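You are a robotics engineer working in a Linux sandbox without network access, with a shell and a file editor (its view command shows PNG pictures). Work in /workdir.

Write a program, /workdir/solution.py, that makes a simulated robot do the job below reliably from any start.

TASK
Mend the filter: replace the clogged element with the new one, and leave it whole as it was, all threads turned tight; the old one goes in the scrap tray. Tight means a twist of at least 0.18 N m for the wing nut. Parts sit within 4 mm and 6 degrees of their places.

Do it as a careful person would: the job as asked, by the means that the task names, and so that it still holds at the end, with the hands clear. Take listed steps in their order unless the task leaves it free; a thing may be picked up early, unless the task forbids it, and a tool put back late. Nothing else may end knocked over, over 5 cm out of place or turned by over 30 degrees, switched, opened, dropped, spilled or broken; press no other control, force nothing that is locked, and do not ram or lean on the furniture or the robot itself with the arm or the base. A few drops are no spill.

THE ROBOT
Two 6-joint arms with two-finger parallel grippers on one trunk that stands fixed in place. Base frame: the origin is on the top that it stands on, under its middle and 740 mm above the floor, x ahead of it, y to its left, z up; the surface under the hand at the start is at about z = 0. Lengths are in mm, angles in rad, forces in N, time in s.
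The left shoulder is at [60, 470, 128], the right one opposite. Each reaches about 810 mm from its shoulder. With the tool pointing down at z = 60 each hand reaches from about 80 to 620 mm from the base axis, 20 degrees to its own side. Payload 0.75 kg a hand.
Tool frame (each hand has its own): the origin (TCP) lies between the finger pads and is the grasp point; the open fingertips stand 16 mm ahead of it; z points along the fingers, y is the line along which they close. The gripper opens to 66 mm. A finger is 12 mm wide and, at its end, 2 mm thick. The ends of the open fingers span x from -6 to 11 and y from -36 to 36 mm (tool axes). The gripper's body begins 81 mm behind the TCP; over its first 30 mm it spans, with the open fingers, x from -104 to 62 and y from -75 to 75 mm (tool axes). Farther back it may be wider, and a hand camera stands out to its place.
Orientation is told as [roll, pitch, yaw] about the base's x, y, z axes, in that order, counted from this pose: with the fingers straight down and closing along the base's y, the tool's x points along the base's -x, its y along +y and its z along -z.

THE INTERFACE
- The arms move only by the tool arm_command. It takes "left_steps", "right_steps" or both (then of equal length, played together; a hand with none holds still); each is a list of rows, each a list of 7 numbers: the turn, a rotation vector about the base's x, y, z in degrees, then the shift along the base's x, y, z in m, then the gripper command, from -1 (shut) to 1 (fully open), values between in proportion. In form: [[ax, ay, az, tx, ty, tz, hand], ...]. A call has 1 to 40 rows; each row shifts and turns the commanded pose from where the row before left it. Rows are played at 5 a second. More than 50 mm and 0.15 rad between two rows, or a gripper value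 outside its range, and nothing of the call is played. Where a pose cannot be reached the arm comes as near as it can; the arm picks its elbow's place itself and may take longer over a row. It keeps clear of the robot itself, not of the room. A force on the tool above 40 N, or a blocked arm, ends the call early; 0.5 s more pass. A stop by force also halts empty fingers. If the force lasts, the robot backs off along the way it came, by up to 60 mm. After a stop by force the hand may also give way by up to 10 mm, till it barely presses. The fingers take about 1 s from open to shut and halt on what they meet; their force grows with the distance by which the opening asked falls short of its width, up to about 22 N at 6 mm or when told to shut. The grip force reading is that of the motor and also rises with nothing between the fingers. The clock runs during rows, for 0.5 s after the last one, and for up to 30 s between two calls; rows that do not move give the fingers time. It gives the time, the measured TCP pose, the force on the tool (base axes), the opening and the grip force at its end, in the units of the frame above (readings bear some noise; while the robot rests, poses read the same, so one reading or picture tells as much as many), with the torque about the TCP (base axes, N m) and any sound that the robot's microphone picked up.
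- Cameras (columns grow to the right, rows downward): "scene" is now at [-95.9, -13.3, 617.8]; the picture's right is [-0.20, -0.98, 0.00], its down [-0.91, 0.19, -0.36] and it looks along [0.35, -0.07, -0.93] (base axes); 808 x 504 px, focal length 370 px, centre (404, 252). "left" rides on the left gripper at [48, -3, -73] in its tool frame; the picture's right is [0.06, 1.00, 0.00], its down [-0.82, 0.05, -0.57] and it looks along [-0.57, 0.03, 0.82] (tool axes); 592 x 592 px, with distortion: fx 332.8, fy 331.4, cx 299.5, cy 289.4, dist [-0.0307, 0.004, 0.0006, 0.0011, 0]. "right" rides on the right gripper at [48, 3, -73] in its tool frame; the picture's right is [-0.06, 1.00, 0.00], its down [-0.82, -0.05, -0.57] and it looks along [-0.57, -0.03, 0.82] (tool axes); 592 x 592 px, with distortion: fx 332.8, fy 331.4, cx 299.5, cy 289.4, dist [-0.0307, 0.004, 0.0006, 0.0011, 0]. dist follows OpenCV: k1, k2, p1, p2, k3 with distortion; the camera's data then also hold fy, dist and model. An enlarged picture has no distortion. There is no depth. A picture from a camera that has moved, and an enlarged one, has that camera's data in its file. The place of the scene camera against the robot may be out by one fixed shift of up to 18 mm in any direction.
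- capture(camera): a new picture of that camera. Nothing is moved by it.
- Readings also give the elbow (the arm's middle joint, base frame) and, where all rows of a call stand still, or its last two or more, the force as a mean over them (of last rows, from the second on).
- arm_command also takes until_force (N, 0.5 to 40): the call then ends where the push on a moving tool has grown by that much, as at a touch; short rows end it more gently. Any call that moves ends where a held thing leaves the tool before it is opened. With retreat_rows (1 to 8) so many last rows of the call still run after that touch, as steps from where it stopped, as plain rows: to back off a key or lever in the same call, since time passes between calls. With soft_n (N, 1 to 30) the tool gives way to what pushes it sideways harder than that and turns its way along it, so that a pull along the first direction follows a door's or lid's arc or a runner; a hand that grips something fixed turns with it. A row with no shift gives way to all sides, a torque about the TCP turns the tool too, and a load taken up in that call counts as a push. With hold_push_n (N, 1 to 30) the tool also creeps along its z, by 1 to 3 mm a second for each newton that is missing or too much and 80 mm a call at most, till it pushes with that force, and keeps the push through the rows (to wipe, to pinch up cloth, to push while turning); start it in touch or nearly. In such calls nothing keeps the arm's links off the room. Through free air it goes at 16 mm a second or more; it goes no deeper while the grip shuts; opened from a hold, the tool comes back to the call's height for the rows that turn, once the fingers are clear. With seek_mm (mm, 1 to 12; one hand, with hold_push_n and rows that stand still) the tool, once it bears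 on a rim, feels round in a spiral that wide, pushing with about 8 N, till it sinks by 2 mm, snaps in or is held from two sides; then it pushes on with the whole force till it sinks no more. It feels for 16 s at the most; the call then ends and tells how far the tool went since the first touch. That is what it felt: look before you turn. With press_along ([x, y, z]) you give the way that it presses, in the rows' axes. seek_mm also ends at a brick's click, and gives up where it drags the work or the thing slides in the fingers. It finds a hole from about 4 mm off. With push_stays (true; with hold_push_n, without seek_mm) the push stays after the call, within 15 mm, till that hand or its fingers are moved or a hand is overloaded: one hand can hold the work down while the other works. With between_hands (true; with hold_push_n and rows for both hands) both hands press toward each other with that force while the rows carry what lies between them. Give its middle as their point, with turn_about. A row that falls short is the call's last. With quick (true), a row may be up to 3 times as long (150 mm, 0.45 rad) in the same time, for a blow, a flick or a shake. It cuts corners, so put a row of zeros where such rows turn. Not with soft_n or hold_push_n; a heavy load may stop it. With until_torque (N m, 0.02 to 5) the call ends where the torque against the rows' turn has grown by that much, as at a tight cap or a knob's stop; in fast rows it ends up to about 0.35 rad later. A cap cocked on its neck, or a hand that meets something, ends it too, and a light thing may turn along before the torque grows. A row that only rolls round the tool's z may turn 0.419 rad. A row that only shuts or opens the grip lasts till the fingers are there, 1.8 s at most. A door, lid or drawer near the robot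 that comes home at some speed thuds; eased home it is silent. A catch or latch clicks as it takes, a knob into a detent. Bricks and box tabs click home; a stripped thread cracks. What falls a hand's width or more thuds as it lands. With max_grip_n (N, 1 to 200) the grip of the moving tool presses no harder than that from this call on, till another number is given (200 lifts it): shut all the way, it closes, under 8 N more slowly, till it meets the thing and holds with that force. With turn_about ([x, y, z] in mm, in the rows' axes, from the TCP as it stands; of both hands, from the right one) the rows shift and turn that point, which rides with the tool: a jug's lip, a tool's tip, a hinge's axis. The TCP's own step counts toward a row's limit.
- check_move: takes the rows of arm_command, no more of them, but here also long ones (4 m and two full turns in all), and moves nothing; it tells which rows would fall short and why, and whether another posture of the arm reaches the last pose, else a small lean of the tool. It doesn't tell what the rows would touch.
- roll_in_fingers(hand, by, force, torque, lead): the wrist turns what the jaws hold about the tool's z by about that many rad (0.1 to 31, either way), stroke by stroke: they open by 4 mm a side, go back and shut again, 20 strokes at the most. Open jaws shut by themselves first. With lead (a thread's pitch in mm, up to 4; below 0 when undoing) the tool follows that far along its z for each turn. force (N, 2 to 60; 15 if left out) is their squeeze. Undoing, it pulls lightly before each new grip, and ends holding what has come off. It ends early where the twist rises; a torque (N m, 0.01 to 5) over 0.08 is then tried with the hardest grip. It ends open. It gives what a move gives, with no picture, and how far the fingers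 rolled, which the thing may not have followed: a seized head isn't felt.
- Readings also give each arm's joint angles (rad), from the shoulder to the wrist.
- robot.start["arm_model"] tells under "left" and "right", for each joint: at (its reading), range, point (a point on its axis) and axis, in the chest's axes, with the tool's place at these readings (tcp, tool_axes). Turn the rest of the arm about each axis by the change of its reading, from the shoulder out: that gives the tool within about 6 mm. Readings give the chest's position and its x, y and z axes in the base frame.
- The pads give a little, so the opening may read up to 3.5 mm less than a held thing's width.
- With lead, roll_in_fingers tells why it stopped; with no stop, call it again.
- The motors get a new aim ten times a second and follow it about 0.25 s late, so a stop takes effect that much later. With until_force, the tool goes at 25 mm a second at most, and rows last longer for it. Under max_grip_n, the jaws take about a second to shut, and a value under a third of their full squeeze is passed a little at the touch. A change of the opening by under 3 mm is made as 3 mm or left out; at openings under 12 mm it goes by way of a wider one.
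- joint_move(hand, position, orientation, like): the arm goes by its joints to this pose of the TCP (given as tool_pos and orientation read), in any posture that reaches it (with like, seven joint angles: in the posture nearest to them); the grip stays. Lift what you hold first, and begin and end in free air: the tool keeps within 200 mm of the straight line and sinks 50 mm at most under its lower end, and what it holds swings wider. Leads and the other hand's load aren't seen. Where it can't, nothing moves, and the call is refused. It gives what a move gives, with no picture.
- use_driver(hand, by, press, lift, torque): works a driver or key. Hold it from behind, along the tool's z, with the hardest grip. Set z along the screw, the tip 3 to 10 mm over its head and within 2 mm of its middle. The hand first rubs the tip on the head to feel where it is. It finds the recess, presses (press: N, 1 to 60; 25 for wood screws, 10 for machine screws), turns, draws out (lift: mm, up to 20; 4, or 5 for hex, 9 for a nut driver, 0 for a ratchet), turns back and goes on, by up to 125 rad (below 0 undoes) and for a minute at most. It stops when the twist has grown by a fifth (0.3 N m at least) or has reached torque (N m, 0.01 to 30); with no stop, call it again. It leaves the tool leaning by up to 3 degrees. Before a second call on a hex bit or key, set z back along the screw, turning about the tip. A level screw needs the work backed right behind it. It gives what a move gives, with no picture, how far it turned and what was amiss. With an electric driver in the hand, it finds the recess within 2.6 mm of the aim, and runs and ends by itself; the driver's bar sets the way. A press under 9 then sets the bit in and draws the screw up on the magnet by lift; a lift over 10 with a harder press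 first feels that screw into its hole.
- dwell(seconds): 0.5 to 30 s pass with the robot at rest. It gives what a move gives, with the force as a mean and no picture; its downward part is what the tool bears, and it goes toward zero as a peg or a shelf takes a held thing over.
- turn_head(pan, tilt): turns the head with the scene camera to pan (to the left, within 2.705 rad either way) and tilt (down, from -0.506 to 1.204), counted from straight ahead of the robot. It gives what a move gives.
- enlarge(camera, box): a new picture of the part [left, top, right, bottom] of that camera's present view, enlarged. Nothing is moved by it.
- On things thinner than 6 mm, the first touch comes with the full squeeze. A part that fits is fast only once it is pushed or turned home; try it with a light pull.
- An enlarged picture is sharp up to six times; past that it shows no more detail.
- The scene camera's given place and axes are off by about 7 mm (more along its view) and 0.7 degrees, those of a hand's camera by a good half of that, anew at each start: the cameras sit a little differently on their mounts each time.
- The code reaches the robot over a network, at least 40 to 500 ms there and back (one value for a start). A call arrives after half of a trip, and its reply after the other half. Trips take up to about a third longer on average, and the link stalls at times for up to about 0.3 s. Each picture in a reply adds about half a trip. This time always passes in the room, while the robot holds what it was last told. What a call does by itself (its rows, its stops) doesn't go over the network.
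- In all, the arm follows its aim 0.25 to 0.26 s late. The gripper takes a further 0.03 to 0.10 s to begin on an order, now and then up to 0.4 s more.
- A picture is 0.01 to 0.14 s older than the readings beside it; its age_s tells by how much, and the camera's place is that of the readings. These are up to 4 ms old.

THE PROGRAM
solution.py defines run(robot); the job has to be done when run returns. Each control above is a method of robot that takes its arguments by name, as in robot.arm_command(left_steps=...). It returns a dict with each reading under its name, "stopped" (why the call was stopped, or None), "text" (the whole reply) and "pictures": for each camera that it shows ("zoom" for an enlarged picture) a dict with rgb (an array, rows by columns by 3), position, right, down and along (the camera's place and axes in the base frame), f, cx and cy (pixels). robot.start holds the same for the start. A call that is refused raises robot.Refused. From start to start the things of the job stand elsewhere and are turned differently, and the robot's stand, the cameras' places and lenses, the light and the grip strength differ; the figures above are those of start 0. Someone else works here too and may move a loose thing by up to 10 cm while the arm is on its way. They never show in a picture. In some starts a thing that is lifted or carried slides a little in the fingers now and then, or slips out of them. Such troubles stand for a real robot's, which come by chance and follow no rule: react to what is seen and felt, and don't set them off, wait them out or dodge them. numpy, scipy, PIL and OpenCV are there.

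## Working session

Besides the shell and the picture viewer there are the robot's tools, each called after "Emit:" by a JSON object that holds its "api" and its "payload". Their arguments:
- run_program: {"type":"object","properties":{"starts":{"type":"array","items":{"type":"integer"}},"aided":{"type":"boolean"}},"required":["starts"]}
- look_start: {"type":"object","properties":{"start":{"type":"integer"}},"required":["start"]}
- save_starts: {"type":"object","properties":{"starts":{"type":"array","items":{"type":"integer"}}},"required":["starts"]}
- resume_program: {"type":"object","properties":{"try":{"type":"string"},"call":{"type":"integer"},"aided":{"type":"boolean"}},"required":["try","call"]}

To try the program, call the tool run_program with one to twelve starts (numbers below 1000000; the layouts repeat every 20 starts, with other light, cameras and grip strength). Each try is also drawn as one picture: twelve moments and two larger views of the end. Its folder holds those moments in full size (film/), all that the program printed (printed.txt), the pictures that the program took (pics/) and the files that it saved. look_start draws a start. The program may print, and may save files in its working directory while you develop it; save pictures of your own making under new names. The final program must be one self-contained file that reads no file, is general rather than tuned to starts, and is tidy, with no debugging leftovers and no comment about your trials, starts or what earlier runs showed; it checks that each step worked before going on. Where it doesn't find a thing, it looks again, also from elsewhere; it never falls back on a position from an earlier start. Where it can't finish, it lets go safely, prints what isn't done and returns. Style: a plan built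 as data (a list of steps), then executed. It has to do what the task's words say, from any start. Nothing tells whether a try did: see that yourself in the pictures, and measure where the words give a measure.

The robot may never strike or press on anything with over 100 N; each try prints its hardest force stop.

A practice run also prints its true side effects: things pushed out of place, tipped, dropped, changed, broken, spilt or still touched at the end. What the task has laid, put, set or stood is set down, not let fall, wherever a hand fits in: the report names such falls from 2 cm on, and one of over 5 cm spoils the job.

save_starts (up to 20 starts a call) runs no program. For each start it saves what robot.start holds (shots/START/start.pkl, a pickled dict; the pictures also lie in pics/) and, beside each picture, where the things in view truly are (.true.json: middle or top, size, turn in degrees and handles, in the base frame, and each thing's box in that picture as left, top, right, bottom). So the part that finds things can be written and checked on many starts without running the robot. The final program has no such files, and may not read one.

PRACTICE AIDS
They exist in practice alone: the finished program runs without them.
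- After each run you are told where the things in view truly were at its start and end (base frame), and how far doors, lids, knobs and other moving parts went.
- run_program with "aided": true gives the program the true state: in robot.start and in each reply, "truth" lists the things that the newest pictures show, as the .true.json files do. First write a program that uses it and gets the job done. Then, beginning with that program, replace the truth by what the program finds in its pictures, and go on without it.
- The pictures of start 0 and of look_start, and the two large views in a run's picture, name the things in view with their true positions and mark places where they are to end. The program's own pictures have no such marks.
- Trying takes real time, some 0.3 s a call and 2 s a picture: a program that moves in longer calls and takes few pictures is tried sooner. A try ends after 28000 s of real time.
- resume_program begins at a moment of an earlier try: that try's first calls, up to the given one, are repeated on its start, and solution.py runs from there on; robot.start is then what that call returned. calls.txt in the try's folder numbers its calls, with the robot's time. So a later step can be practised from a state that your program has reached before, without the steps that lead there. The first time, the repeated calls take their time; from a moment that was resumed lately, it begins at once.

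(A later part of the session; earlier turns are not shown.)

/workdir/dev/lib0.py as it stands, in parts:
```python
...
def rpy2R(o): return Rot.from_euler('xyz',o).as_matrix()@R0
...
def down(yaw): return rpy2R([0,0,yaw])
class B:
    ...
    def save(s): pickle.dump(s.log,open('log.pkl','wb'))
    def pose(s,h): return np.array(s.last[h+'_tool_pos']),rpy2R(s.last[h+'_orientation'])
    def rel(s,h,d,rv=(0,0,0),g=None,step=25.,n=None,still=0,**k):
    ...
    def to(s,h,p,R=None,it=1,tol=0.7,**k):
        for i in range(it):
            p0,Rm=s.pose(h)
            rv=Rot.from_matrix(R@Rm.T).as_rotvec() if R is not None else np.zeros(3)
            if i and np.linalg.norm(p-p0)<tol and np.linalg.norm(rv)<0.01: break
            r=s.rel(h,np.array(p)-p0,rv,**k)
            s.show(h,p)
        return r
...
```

View /tmp/a.png

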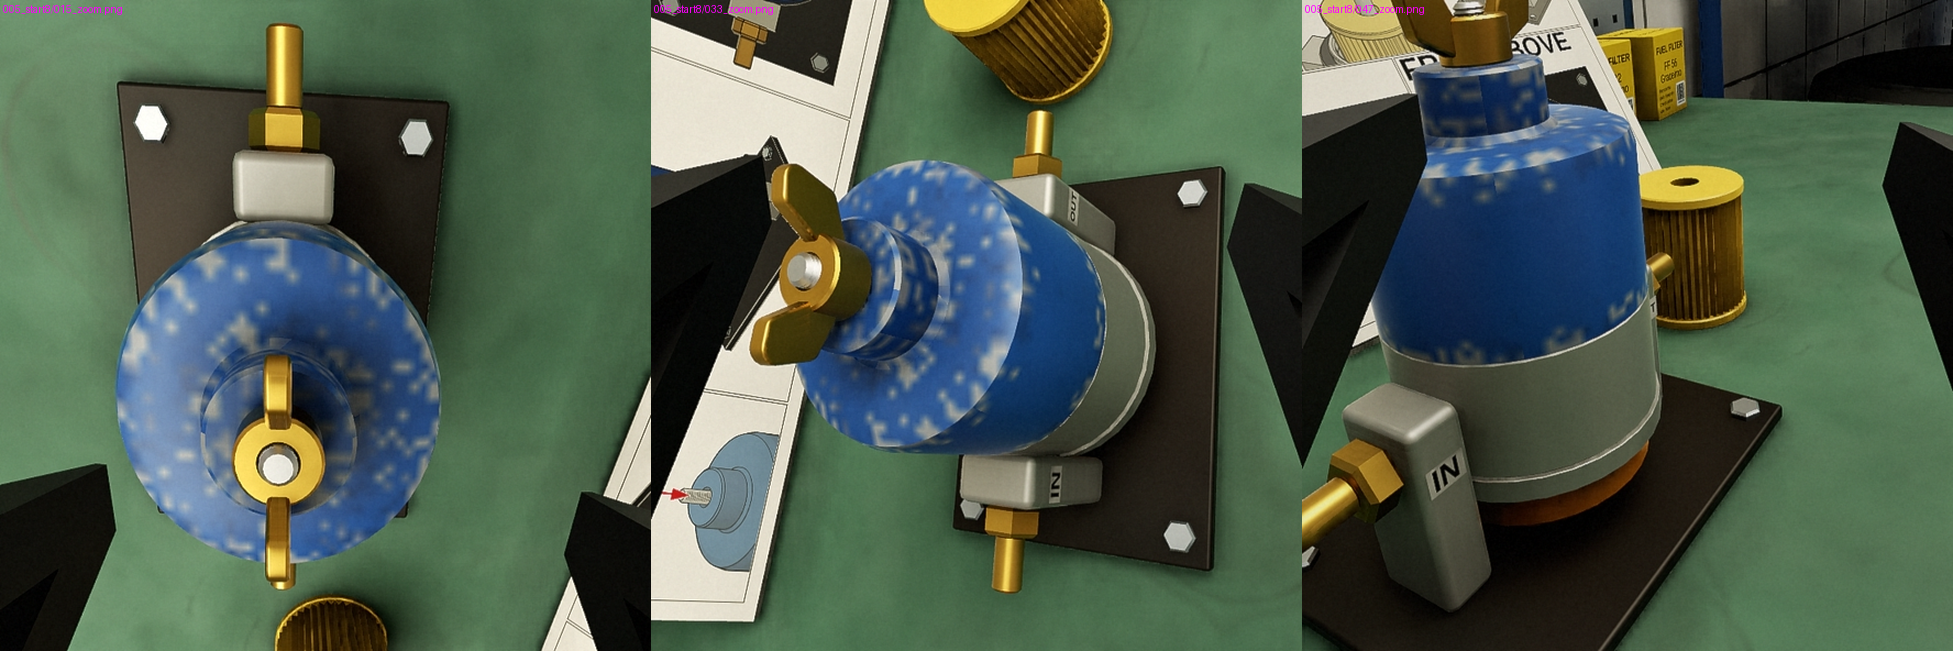

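```bash
cd /workdir && cat > dev/e3.py <<'E'
def run(robot):
    b=B(robot); rng=np.random.default_rng(0)
    h='right'
    b.to('left',[250,400,320],down(0))
    b.to(h,[250,0,215],down(1.0),it=2)
    for i in range(4): b.rel(h,[0,0,0],still=5,tag='zero')
    for ax in range(3):
        d=np.eye(3)[ax]
        for s in (1,-1,-1,1):
            for i in range(6): b.rel(h,d*s*2,still=1,tag='ax%d'%ax)
    for i in range(40):
        b.rel(h,rng.uniform(-6,6,3)-(b.pose(h)[0]-[250,0,215])*0.5,rng.uniform(-.02,.02,3),still=1,tag='rnd')
    b.save()
E
cat dev/lib0.py dev/e3.py > solution.py
cat > dev/an.py <<'E'
import sys; sys.path.insert(0,'dev')
from lib0 import *; from kin import *
import matplotlib
E
python3 -c "import matplotlib" 
```

```text
Traceback (most recent call last):
  File "<string>", line 1, in <module>
    import matplotlib
ModuleNotFoundError: No module named 'matplotlib'
```

Emit:
{"api": "run_program", "payload": {"starts": [5], "aided": true}}

```text
start 5: the program ran to its end; ended at 169 s after 119 calls; force stops 0; side effects: none; picture: runs/006_start5/film.png
truly, at the start (base frame, mm): new element middle [166.0, -89.0, 33.0], turned -88.0 degrees; filter cover middle [250.0, 0.0, 110.0], turned -90.0 degrees; wing nut middle [250.0, 0.0, 156.0], turned -90.0 degrees; scrap tray top [250.0, 270.0, 4.0], turned -90.0 degrees; diesel filter leaflet middle [415.0, -36.0, 133.0], turned -88.0 degrees; scrap tray middle [250.0, 270.0, 15.0], turned -90.0 degrees
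truly, at the end (base frame, mm): new element middle [166.0, -89.0, 33.0], turned -88.0 degrees; filter cover middle [250.0, 0.0, 110.0], turned -90.0 degrees; wing nut middle [250.0, 0.0, 156.0], turned -90.0 degrees; scrap tray top [250.0, 270.0, 4.0], turned -90.0 degrees; diesel filter leaflet middle [415.0, -36.0, 133.0], turned -88.0 degrees; scrap tray middle [250.0, 270.0, 15.0], turned -90.0 degrees; spray can middle [560.0, 560.0, 100.0], turned -90.0 degrees
1 l 2.4 [251.6, 399.2, 326.4] [-0.007, -0.005, -0.002] F [3.3, -2.6, 4.3] M [-0.01, -0.1, 0.05] o 65.9 0.0
2 r 5.2 [251.8, -5.1, 220.2] [0.016, -0.002, 0.986] F [0.7, 2.3, 2.2] M [-0.11, -0.03, -0.12] o 65.9 0.1
3 r 6.3 [249.5, -1.3, 210.9] [0.002, 0.012, 1.004] F [-4.5, -10.4, -5.0] M [0.12, 0.04, -0.07] o 65.9 0.1
```

```bash
cd /workdir && cat > dev/an.py <<'E'
import sys; sys.path.insert(0,'dev')
from lib0 import *; from kin import *
np.set_printoptions(precision=1,suppress=True,linewidth=200)
st=pickle.load(open('shots/5/start.pkl','rb')); L=pickle.load(open('runs/006_start5/log.pkl','rb'))
h='right'; K=Kin(st,h)
pc=np.array(st[h+'_tool_pos']);Rc=rpy2R(st[h+'_orientation']); qp=np.array(st[h+'_joint angles'])[J]; pp=pc.copy()
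for r in L:
    if r['name']!='arm_command' or h+'_steps' not in r['args']: continue
    d=np.zeros(6)
    for row in r['args'][h+'_steps']:
        pc=pc+np.array(row[3:6])*1000; Rc=Rot.from_rotvec(np.radians(row[:3])).as_matrix()@Rc
        d+=np.r_[np.array(row[3:6])*1000,np.radians(row[:3])]
    q=np.array(r[h+'_joint angles'])[J]
    p,R,Jm=K.fk(q)
    dq=np.linalg.solve(K.fk((q+qp)/2)[2],d)
    qc=K.ik(pc,Rc,q)
    f=lambda v:' '.join('%4d'%x for x in np.round(v*1000))
    if r['n']<100: print('%3d'%r['n'],d[:3],np.array(r[h+'_tool_pos'])-pp,'| cmd',f(dq),'| got',f(q-qp),'| acc',f(qc-q))
    qp=q; pp=np.array(r[h+'_tool_pos'])
E
python3 dev/an.py | sed 's/  */ /g' | cut -c1-140
```

```text
 2 [-29.8 69.6 -98.7] [-27.8 65. -94.7] | cmd 117 35 296 0 -345 -876 | got 105 5 333 14 -367 -869 | acc 14 18 -16 -16 3 -4
 3 [-1.8 5.1 -5.2] [-2.3 3.8 -9.3] | cmd 13 22 -21 -16 4 -4 | got 12 21 -3 -13 0 -8 | acc 14 20 -36 -19 7 -1
 4 [0. 0. 0.] [-0.1 0.2 0.1] | cmd 0 0 0 0 0 0 | got 0 0 -2 0 0 0 | acc 14 20 -34 -19 7 -1
 5 [0. 0. 0.] [0. 0.3 0.1] | cmd 0 0 0 0 0 0 | got 2 2 0 0 0 0 | acc 12 18 -34 -19 7 -1
 6 [0. 0. 0.] [ 0. -0.1 0.1] | cmd 0 0 0 0 0 0 | got 0 0 -2 0 0 0 | acc 12 18 -32 -19 7 -1
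 7 [0. 0. 0.] [0. 0.2 0. ] | cmd 0 0 0 0 0 0 | got 0 0 0 0 0 0 | acc 12 18 -32 -19 7 -1
 8 [2. 0. 0.] [ 0.3 1.2 -0.5] | cmd -4 4 -8 0 3 -4 | got 0 7 -12 0 5 -4 | acc 9 16 -28 -19 6 -1
 9 [2. 0. 0.] [ 0.1 0.3 -0.2] | cmd -4 5 -8 0 3 -4 | got 0 5 -5 -1 2 -2 | acc 5 15 -31 -18 7 -2
 10 [2. 0. 0.] [0.2 0.1 0. ] | cmd -4 5 -8 0 3 -4 | got 0 0 -2 0 0 -1 | acc 2 20 -38 -18 11 -5
 11 [2. 0. 0.] [2. 0.1 0. ] | cmd -4 5 -8 0 3 -4 | got -4 3 -5 0 2 -6 | acc 2 22 -41 -18 12 -3
 12 [2. 0. 0.] [ 0.3 0.6 -0.4] | cmd -4 5 -8 0 4 -4 | got 0 4 -7 0 3 0 | acc -2 23 -43 -18 13 -6
 13 [2. 0. 0.] [ 2.6 -0.3 0.5] | cmd -4 5 -8 0 4 -4 | got -5 7 -12 0 6 -5 | acc 0 21 -40 -18 11 -5
 14 [-2. 0. 0.] [0.3 0.4 0. ] | cmd 4 -5 9 0 -4 4 | got 0 0 0 0 -2 0 | acc 3 16 -31 -18 9 -1
 15 [-2. 0. 0.] [ 0.1 0.7 -1.7] | cmd 4 -5 8 0 -4 4 | got 0 0 5 0 -5 0 | acc 7 11 -27 -18 10 2
 16 [-2. 0. 0.] [-0.2 -0.7 -0.7] | cmd 4 -5 8 0 -4 4 | got 0 0 2 0 1 0 | acc 11 6 -21 -18 6 6
 17 [-2. 0. 0.] [-1.8 0.9 -0.1] | cmd 4 -5 8 0 -4 4 | got 4 0 1 0 0 2 | acc 10 1 -13 -18 2 8
 18 [-2. 0. 0.] [-1.7 -0.3 -4.3] | cmd 4 -5 8 0 -4 4 | got 3 0 14 0 -7 3 | acc 11 -3 -19 -18 6 8
 19 [-2. 0. 0.] [-1.4 0.1 -3.5] | cmd 4 -5 8 0 -3 4 | got 2 -2 16 0 -8 4 | acc 12 -6 -27 -18 10 8
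 20 [-2. 0. 0.] [-1.1 -0.3 0.3] | cmd 4 -4 8 0 -3 4 | got 2 -3 5 0 -2 2 | acc 14 -7 -24 -18 9 10
 21 [-2. 0. 0.] [-3.2 0.4 0.5] | cmd 4 -4 8 0 -3 4 | got 7 -6 7 0 -4 5 | acc 11 -6 -24 -18 10 8
 22 [-2. 0. 0.] [-0.8 -0.3 0.6] | cmd 4 -4 7 0 -3 4 | got 0 -3 4 0 0 2 | acc 14 -7 -20 -18 7 10
 23 [-2. 0. 0.] [-3.4 0.5 -0.4] | cmd 4 -4 7 0 -3 4 | got 7 -5 10 0 -5 5 | acc 11 -6 -23 -18 9 9
 24 [-2. 0. 0.] [-2. -0.5 0.3] | cmd 4 -4 7 0 -3 4 | got 3 -6 7 0 -2 3 | acc 12 -4 -23 -18 8 10
 25 [-2. 0. 0.] [-2.2 0.8 0.3] | cmd 4 -4 7 0 -3 4 | got 5 0 0 0 0 5 | acc 11 -8 -16 -18 5 8
 26 [2. 0. 0.] [-0.1 -0.3 -0.2] | cmd -4 4 -7 0 3 -4 | got 0 -1 4 0 0 0 | acc 7 -3 -27 -18 8 5
 27 [2. 0. 0.] [-0.3 -0.6 0.4] | cmd -4 4 -7 0 3 -4 | got 0 0 -2 0 4 0 | acc 3 1 -32 -18 7 1
 28 [2. 0. 0.] [ 0.5 -0.1 0.5] | cmd -4 4 -7 0 3 -4 | got -1 0 0 0 0 0 | acc 0 5 -39 -18 10 -3
 29 [2. 0. 0.] [ 2.7 -0.7 0.8] | cmd -4 4 -7 0 3 -4 | got -6 0 -2 0 0 -5 | acc 3 9 -45 -18 13 -2
 30 [2. 0. 0.] [ 1.7 -0.2 2.5] | cmd -4 4 -7 0 3 -4 | got -1 0 -10 0 3 -3 | acc 0 14 -42 -18 13 -2
 31 [2. 0. 0.] [0.8 0.6 3.6] | cmd -4 4 -7 0 3 -4 | got -2 0 -13 0 6 0 | acc -2 18 -37 -18 10 -6
 32 [0. 2. 0.] [0.7 1.2 1.7] | cmd 1 11 -19 0 8 1 | got 0 7 -19 0 10 0 | acc 0 23 -39 -18 9 -5
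 33 [0. 2. 0.] [ 0.5 1.5 -0.3] | cmd 1 11 -20 0 9 1 | got 0 10 -17 0 7 0 | acc 1 25 -43 -18 12 -3
 34 [0. 2. 0.] [ 1. 2.6 -0.1] | cmd 1 12 -21 0 9 1 | got -2 18 -28 0 11 0 | acc 5 20 -38 -18 11 -2
 35 [0. 2. 0.] [0.7 1.1 0.9] | cmd 1 12 -22 0 9 1 | got 0 10 -23 0 14 -2 | acc 6 23 -38 -18 7 1
 36 [0. 2. 0.] [ 0.4 1.5 -0.5] | cmd 1 13 -23 0 10 1 | got 0 11 -17 0 5 0 | acc 7 26 -46 -18 13 2
 37 [0. 2. 0.] [ 0.8 2. -0.2] | cmd 1 13 -24 0 10 1 | got 0 12 -21 0 9 0 | acc 9 29 -52 -18 16 3
 38 [ 0. -2. 0.] [ 0.3 0.4 -2.2] | cmd -1 -13 24 0 -11 -1 | got 2 0 7 0 -7 0 | acc 5 14 -32 -18 11 2
 39 [ 0. -2. 0.] [-0.4 -0.5 -4. ] | cmd -1 -13 24 0 -10 -1 | got 0 0 15 0 -7 2 | acc 4 0 -22 -18 7 -1
 40 [ 0. -2. 0.] [-0.5 -1.3 -3.6] | cmd -1 -13 23 0 -10 -1 | got 0 -5 21 0 -9 0 | acc 3 -8 -20 -18 6 -2
 41 [ 0. -2. 0.] [-0.7 -1.7 0.5] | cmd -1 -12 22 0 -10 -1 | got 0 -14 25 0 -11 0 | acc 1 -7 -22 -18 7 -3
 42 [ 0. -2. 0.] [-0.8 -2. -0.1] | cmd -1 -12 21 0 -9 -1 | got 0 -13 21 0 -8 0 | acc 0 -6 -22 -18 5 -5
 43 [ 0. -2. 0.] [-0.1 -2. -0.6] | cmd -1 -11 20 0 -9 -1 | got -2 -10 21 0 -9 -2 | acc 0 -8 -22 -18 5 -4
 44 [ 0. -2. 0.] [-0.4 -1.9 0.8] | cmd -1 -11 19 0 -8 -1 | got 0 -12 15 0 -7 0 | acc -1 -7 -17 -18 4 -5
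 45 [ 0. -2. 0.] [ 1.4 -1.6 -0.5] | cmd -1 -11 19 0 -8 -1 | got -5 -7 16 0 -7 -3 | acc 3 -11 -14 -18 3 -4
 46 [ 0. -2. 0.] [-0.4 -1.7 0.6] | cmd -1 -11 18 0 -8 -1 | got 0 -7 11 0 -4 0 | acc 1 -15 -6 -18 -1 -5
 47 [ 0. -2. 0.] [-0.2 -2.7 0.1] | cmd -1 -10 18 0 -7 -1 | got -2 -16 28 0 -12 -4 | acc 2 -10 -16 -18 3 -2
 48 [ 0. -2. 0.] [-0.2 -1.3 0.8] | cmd -1 -10 17 0 -7 -1 | got 0 -7 5 0 0 0 | acc 0 -13 -4 -18 -4 -4
 49 [ 0. -2. 0.] [-0.6 -2.2 0.3] | cmd -1 -10 17 0 -7 -1 | got 0 -12 22 0 -8 0 | acc -1 -11 -9 -18 -3 -5
 50 [0. 2. 0.] [-0.1 -0.8 0.1] | cmd 1 10 -17 0 7 1 | got -2 0 -1 0 3 0 | acc 2 -1 -25 -18 1 -4
 51 [0. 2. 0.] [0.4 1.1 3.7] | cmd 1 10 -17 0 7 1 | got 0 0 -11 0 4 0 | acc 4 9 -31 -18 4 -2
 52 [0. 2. 0.] [0.6 1.4 3.9] | cmd 1 10 -17 0 7 1 | got 0 3 -17 0 6 0 | acc 5 17 -32 -18 6 -1
 53 [0. 2. 0.] [ 0.9 1.7 -0.5] | cmd 1 10 -18 0 7 1 | got 0 9 -18 0 6 0 | acc 7 19 -33 -18 8 0
 54 [0. 2. 0.] [0.5 1.1 0.7] | cmd 1 10 -18 0 8 1 | got 0 9 -15 0 8 -2 | acc 8 21 -37 -18 8 4
 55 [0. 2. 0.] [ 0.3 1.7 -0.4] | cmd 1 11 -19 0 8 1 | got 0 10 -18 0 6 0 | acc 9 22 -39 -18 10 5
 56 [0. 0. 2.] [ 0.2 -0.1 1.8] | cmd 0 3 -11 0 9 0 | got 0 2 -9 0 8 0 | acc 9 23 -42 -18 12 5
 57 [0. 0. 2.] [-0.1 -0.1 2.1] | cmd 0 3 -12 0 9 0 | got 0 2 -10 0 7 0 | acc 9 24 -45 -18 14 5
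 58 [0. 0. 2.] [-0.3 -0.5 2.3] | cmd 0 3 -12 0 9 0 | got 0 0 -9 0 9 0 | acc 9 28 -49 -18 14 5
 59 [0. 0. 2.] [0.2 0.9 2.3] | cmd 0 3 -12 0 9 0 | got 0 8 -22 0 16 0 | acc 9 23 -40 -18 8 4
 60 [0. 0. 2.] [0.4 0.4 2.6] | cmd 0 3 -13 0 9 0 | got 2 7 -21 0 12 0 | acc 7 20 -33 -18 6 4
 61 [0. 0. 2.] [-0.1 -0.3 0.6] | cmd 0 4 -13 0 10 0 | got 0 2 -4 0 4 0 | acc 7 22 -43 -18 12 4
 62 [ 0. 0. -2.] [-0.2 0.7 0.3] | cmd 0 -4 13 0 -10 0 | got 0 0 0 0 -2 0 | acc 7 18 -29 -18 4 4
 63 [ 0. 0. -2.] [ 0.2 0.4 -0.3] | cmd 0 -4 13 0 -10 0 | got 0 0 -2 0 -2 0 | acc 7 14 -13 -18 -4 4
 64 [ 0. 0. -2.] [ 0.8 1.4 -3. ] | cmd 0 -4 13 0 -10 0 | got 0 0 11 0 -14 0 | acc 7 11 -11 -18 0 5
 65 [ 0. 0. -2.] [-0.1 0.6 -5.1] | cmd 0 -3 13 0 -9 0 | got 0 0 17 0 -12 2 | acc 7 7 -15 -18 3 3
 66 [ 0. 0. -2.] [ 0.3 0.3 -2.9] | cmd 0 -3 12 0 -9 0 | got 0 0 11 0 -9 0 | acc 7 4 -13 -18 3 3
 67 [ 0. 0. -2.] [ 0. -0.1 -3.8] | cmd 0 -3 12 0 -9 0 | got 0 0 15 0 -10 0 | acc 7 1 -16 -18 3 3
 68 [ 0. 0. -2.] [ 0.1 0. -4.7] | cmd 0 -3 11 0 -9 0 | got 0 -2 16 0 -13 0 | acc 7 0 -20 -18 7 3
 69 [ 0. 0. -2.] [-0.3 0.1 -3.1] | cmd 0 -2 11 0 -9 0 | got 0 0 12 0 -8 0 | acc 7 -2 -21 -18 7 3
 70 [ 0. 0. -2.] [ 0.2 0.5 -1.3] | cmd 0 -2 11 0 -8 0 | got 0 0 6 0 -6 0 | acc 7 -5 -15 -18 4 3
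 71 [ 0. 0. -2.] [-0.1 -0.6 -5.5] | cmd 0 -2 10 0 -8 0 | got 0 -1 21 0 -13 0 | acc 7 -6 -25 -18 8 4
 72 [ 0. 0. -2.] [ 0. 0.2 -2.5] | cmd 0 -2 10 0 -8 0 | got 0 -2 10 0 -11 0 | acc 7 -7 -25 -18 11 4
 73 [ 0. 0. -2.] [-0.2 -0.1 -1.7] | cmd 0 -2 10 0 -8 0 | got 0 -2 9 0 -5 0 | acc 7 -7 -23 -18 7 4
 74 [0. 0. 2.] [-0.4 -1.1 0.5] | cmd 0 2 -10 0 8 0 | got 0 0 0 0 5 0 | acc 7 -5 -34 -18 11 4
 75 [0. 0. 2.] [-0.2 -0.4 2.9] | cmd 0 2 -10 0 8 0 | got 0 0 -9 0 11 0 | acc 7 -2 -35 -18 8 4
 76 [0. 0. 2.] [ 0. -0.3 2.7] | cmd 0 2 -10 0 8 0 | got 0 -2 -10 0 7 0 | acc 7 2 -36 -18 10 3
 77 [0. 0. 2.] [-0.1 -0.1 4.3] | cmd 0 2 -10 0 8 0 | got 0 0 -14 0 12 0 | acc 7 5 -34 -18 7 3
 78 [0. 0. 2.] [0. 0.3 5.4] | cmd 0 2 -11 0 8 0 | got 0 2 -20 0 10 0 | acc 7 5 -25 -18 5 3
 79 [0. 0. 2.] [-0.4 -0.5 1.3] | cmd 0 2 -11 0 9 0 | got 0 0 -5 0 7 0 | acc 7 8 -32 -18 7 3
 80 [ 3.2 -3.2 -0.9] [ 0.3 -2.6 3.7] | cmd -10 15 -23 4 31 -25 | got -5 12 -31 5 39 -21 | acc 3 12 -25 -19 -1 -2
 81 [2.7 3.6 3.3] [3.6 3.4 3.2] | cmd -10 18 -43 19 14 15 | got -9 14 -39 17 7 2 | acc 2 18 -33 -17 8 11
 82 [ 3.9 -6.4 3.9] [ 4.6 -6. 1.8] | cmd -15 1 -14 8 32 -14 | got -17 0 -5 11 24 0 | acc 4 19 -43 -19 16 -3
 83 [-5.1 1.2 -5.4] [-0.9 -0.9 -0.6] | cmd 10 6 8 1 2 4 | got 1 0 2 -2 3 0 | acc 13 25 -37 -16 15 2
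 84 [-0.8 1.2 6.5] [-4.1 1.5 3. ] | cmd -3 -2 -18 15 6 -5 | got 2 2 -12 19 11 0 | acc 8 21 -45 -21 10 -3
 85 [ 2.1 0.5 -5.3] [ 1.2 3. -5.8] | cmd -5 -11 38 4 -35 2 | got 0 -2 22 0 -31 0 | acc 3 11 -26 -16 5 -1
 86 [-0.9 5. 7.2] [1.1 2.9 9.4] | cmd 5 54 -122 2 73 17 | got 0 49 -118 2 75 9 | acc 8 21 -40 -17 9 6
 87 [-0.2 -3. -4.1] [ -0.1 0. -13.9] | cmd 0 -56 113 -6 -76 -11 | got 0 -38 115 -2 -84 0 | acc 7 -2 -31 -20 12 -4
 88 [-6.2 2.9 7.6] [-4.5 -1.1 17.3] | cmd 9 37 -92 13 69 34 | got 5 19 -94 6 77 22 | acc 12 22 -40 -14 9 7
 89 [-1. -4.7 -5. ] [ -1. -1.2 -14.1] | cmd 0 -65 133 -6 -84 11 | got 0 -35 111 0 -74 14 | acc 12 -12 -10 -20 -4 6
 90 [ 0.4 -3.6 -2.3] [-0.2 -4.4 -2. ] | cmd -1 -29 58 -7 -34 -11 | got 2 -42 79 -9 -49 -5 | acc 9 -1 -29 -18 9 1
 91 [-2. 7.6 2. ] [-2. 4.4 10.4] | cmd 10 62 -115 -1 70 -4 | got 7 46 -114 0 75 0 | acc 12 19 -37 -19 7 -5
 92 [ 1.9 5.5 -1.6] [ 2.4 5.6 -1.6] | cmd 0 47 -78 3 37 -17 | got 0 47 -78 0 37 -16 | acc 11 22 -44 -16 10 -7
 93 [ 6.8 -3.2 2.3] [ 2.2 -1.5 1.8] | cmd -15 5 -16 0 14 -25 | got -9 0 -7 7 7 -28 | acc 6 27 -54 -22 16 -4
 94 [-0.7 0.8 0.8] [ 3.2 2.8 -8.7] | cmd 5 -27 45 -9 -40 -9 | got 0 -2 33 -11 -38 -7 | acc 11 -1 -35 -20 11 -6
 95 [ 3.8 2.2 -3.2] [1.1 1.4 4.2] | cmd -14 12 -10 24 -6 -26 | got -8 0 -16 23 0 -29 | acc 4 10 -28 -18 4 -2
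 96 [-6.1 1.6 5.2] [-2.3 1.1 0.2] | cmd 10 -15 9 5 -8 22 | got 3 0 0 4 0 14 | acc 12 -4 -20 -18 -3 6
 97 [ 2.9 0.4 -2.4] [0.2 1. 2. ] | cmd -4 5 -1 -2 -5 -22 | got 0 0 -7 0 -2 -13 | acc 7 0 -12 -20 -7 -3
 98 [-6.3 -2.4 0.8] [-1.5 -2.1 0.3] | cmd 9 -4 5 1 18 30 | got 0 0 0 3 12 20 | acc 17 -3 -9 -21 0 7
 99 [ 3. -3.9 4.4] [-2.3 -3.9 7.6] | cmd -11 24 -59 8 55 13 | got 0 14 -50 4 58 10 | acc 6 9 -22 -18 0 9
```

```bash
cd /workdir && cat > /tmp/c.py <<'E'
import pickle,numpy as np,cv2
for s in range(20):
    d=pickle.load(open(f'shots/{s}/start.pkl','rb')); o=[]
    for c in ('scene','left','right'):
        p=d['pictures'][c]; im=cv2.GaussianBlur(p['rgb'],(0,0),1.5).astype(float).reshape(-1,3)
        g=im[(im[:,1]>1.15*im[:,0])&(im[:,1]>1.02*im[:,2])&(im[:,1]>50)]
        w=im[im.min(1)>np.percentile(im.min(1),96)]
        k=im[im.max(1)<np.percentile(im.max(1),10)]
        o.append('%s g%s w%s k%s f%.0f'%(c[0],np.median(g,0).astype(int),np.median(w,0).astype(int),np.median(k,0).astype(int),p['f']))
    print(s,' '.join(o).replace('[ ','[').replace('  ',' '))
from PIL import Image
M=Image.new('RGB',(296*6,296*2))
for i in range(12):
    M.paste(Image.open(f'shots/{i+6}/pics/000_{"left" if i%2 else "right"}.png').resize((296,296)),((i%6)*296,(i//6)*296))
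M.save('/tmp/a.png')
E
python3 /tmp/c.py
```

```text
0 s g[98 139 110] w[238 236 228] k[18 19 16] f370 l g[107 150 117] w[255 254 246] k[13 13 12] f333 r g[77 115 90] w[235 235 228] k[5 5 5] f333
1 s g[88 117 90] w[243 221 205] k[13 12 10] f416 l g[70 113 91] w[228 241 235] k[5 6 6] f333 r g[66 92 69] w[227 208 192] k[4 3 3] f333
2 s g[73 108 86] w[222 218 210] k[15 17 16] f400 l g[63 100 82] w[206 214 213] k[4 5 5] f333 r g[65 102 84] w[154 161 161] k[2 2 3] f333
3 s g[104 149 115] w[233 235 225] k[18 20 17] f363 l g[87 127 93] w[255 255 242] k[10 11 9] f333 r g[92 136 103] w[254 254 252] k[8 9 7] f333
4 s g[64 99 78] w[217 216 207] k[16 18 17] f335 l g[59 93 75] w[199 200 198] k[3 4 4] f333 r g[71 110 89] w[227 231 224] k[3 3 3] f333
5 s g[101 146 120] w[245 242 237] k[16 17 16] f308 l g[78 115 95] w[233 228 225] k[6 6 6] f333 r g[78 115 96] w[227 227 223] k[5 5 5] f333
6 s g[87 128 98] w[245 242 229] k[8 9 8] f313 l g[86 124 93] w[253 246 232] k[7 8 6] f333 r g[95 135 105] w[206 203 192] k[5 5 5] f333
7 s g[94 127 93] w[227 213 196] k[13 12 9] f333 l g[82 120 86] w[241 237 219] k[8 8 6] f333 r g[81 120 87] w[236 239 221] k[5 6 5] f333
8 s g[83 118 85] w[240 234 219] k[21 21 16] f363 l g[71 102 72] w[191 187 173] k[6 6 4] f333 r g[88 119 84] w[184 174 153] k[4 3 3] f333
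9 s g[69 107 94] w[230 229 229] k[15 17 19] f332 l g[58 90 76] w[218 214 209] k[3 3 4] f333 r g[73 117 107] w[129 153 181] k[4 4 6] f333
10 s g[114 171 141] w[255 255 255] k[15 18 17] f310 l g[83 119 91] w[238 226 209] k[7 7 6] f333 r g[91 139 115] w[255 255 255] k[9 10 11] f333
11 s g[91 129 96] w[239 233 217] k[9 9 8] f311 l g[80 114 84] w[225 222 208] k[6 6 5] f333 r g[74 101 73] w[220 208 191] k[4 4 3] f333
12 s g[79 110 80] w[220 212 197] k[8 8 6] f312 l g[87 129 97] w[251 252 250] k[8 9 8] f333 r g[77 106 79] w[198 193 181] k[3 3 2] f333
13 s g[76 114 90] w[222 221 213] k[13 14 13] f390 l g[89 128 102] w[245 244 240] k[9 10 9] f333 r g[89 128 101] w[255 255 248] k[8 8 7] f333
14 s g[86 126 96] w[232 227 217] k[17 17 14] f330 l g[89 129 99] w[236 233 223] k[7 7 6] f333 r g[71 106 85] w[221 222 221] k[5 6 6] f333
15 s g[83 124 97] w[222 222 213] k[11 12 10] f327 l g[72 104 79] w[219 212 200] k[5 5 4] f333 r g[70 105 82] w[223 228 220] k[3 3 3] f333
16 s g[76 112 91] w[237 232 223] k[9 10 9] f320 l g[74 105 85] w[224 218 211] k[4 4 4] f333 r g[78 115 95] w[228 231 227] k[4 5 5] f333
17 s g[83 118 91] w[234 226 213] k[13 14 12] f409 l g[60 93 73] w[202 205 199] k[3 4 4] f333 r g[60 89 67] w[213 206 194] k[3 3 3] f333
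18 s g[112 152 114] w[254 253 244] k[18 17 13] f329 l g[86 121 90] w[246 242 233] k[9 9 7] f333 r g[92 131 100] w[246 247 242] k[8 8 7] f333
19 s g[83 119 90] w[211 207 194] k[9 9 7] f307 l g[73 104 77] w[234 226 211] k[6 6 5] f333 r g[61 90 66] w[210 206 194] k[3 3 3] f333
```

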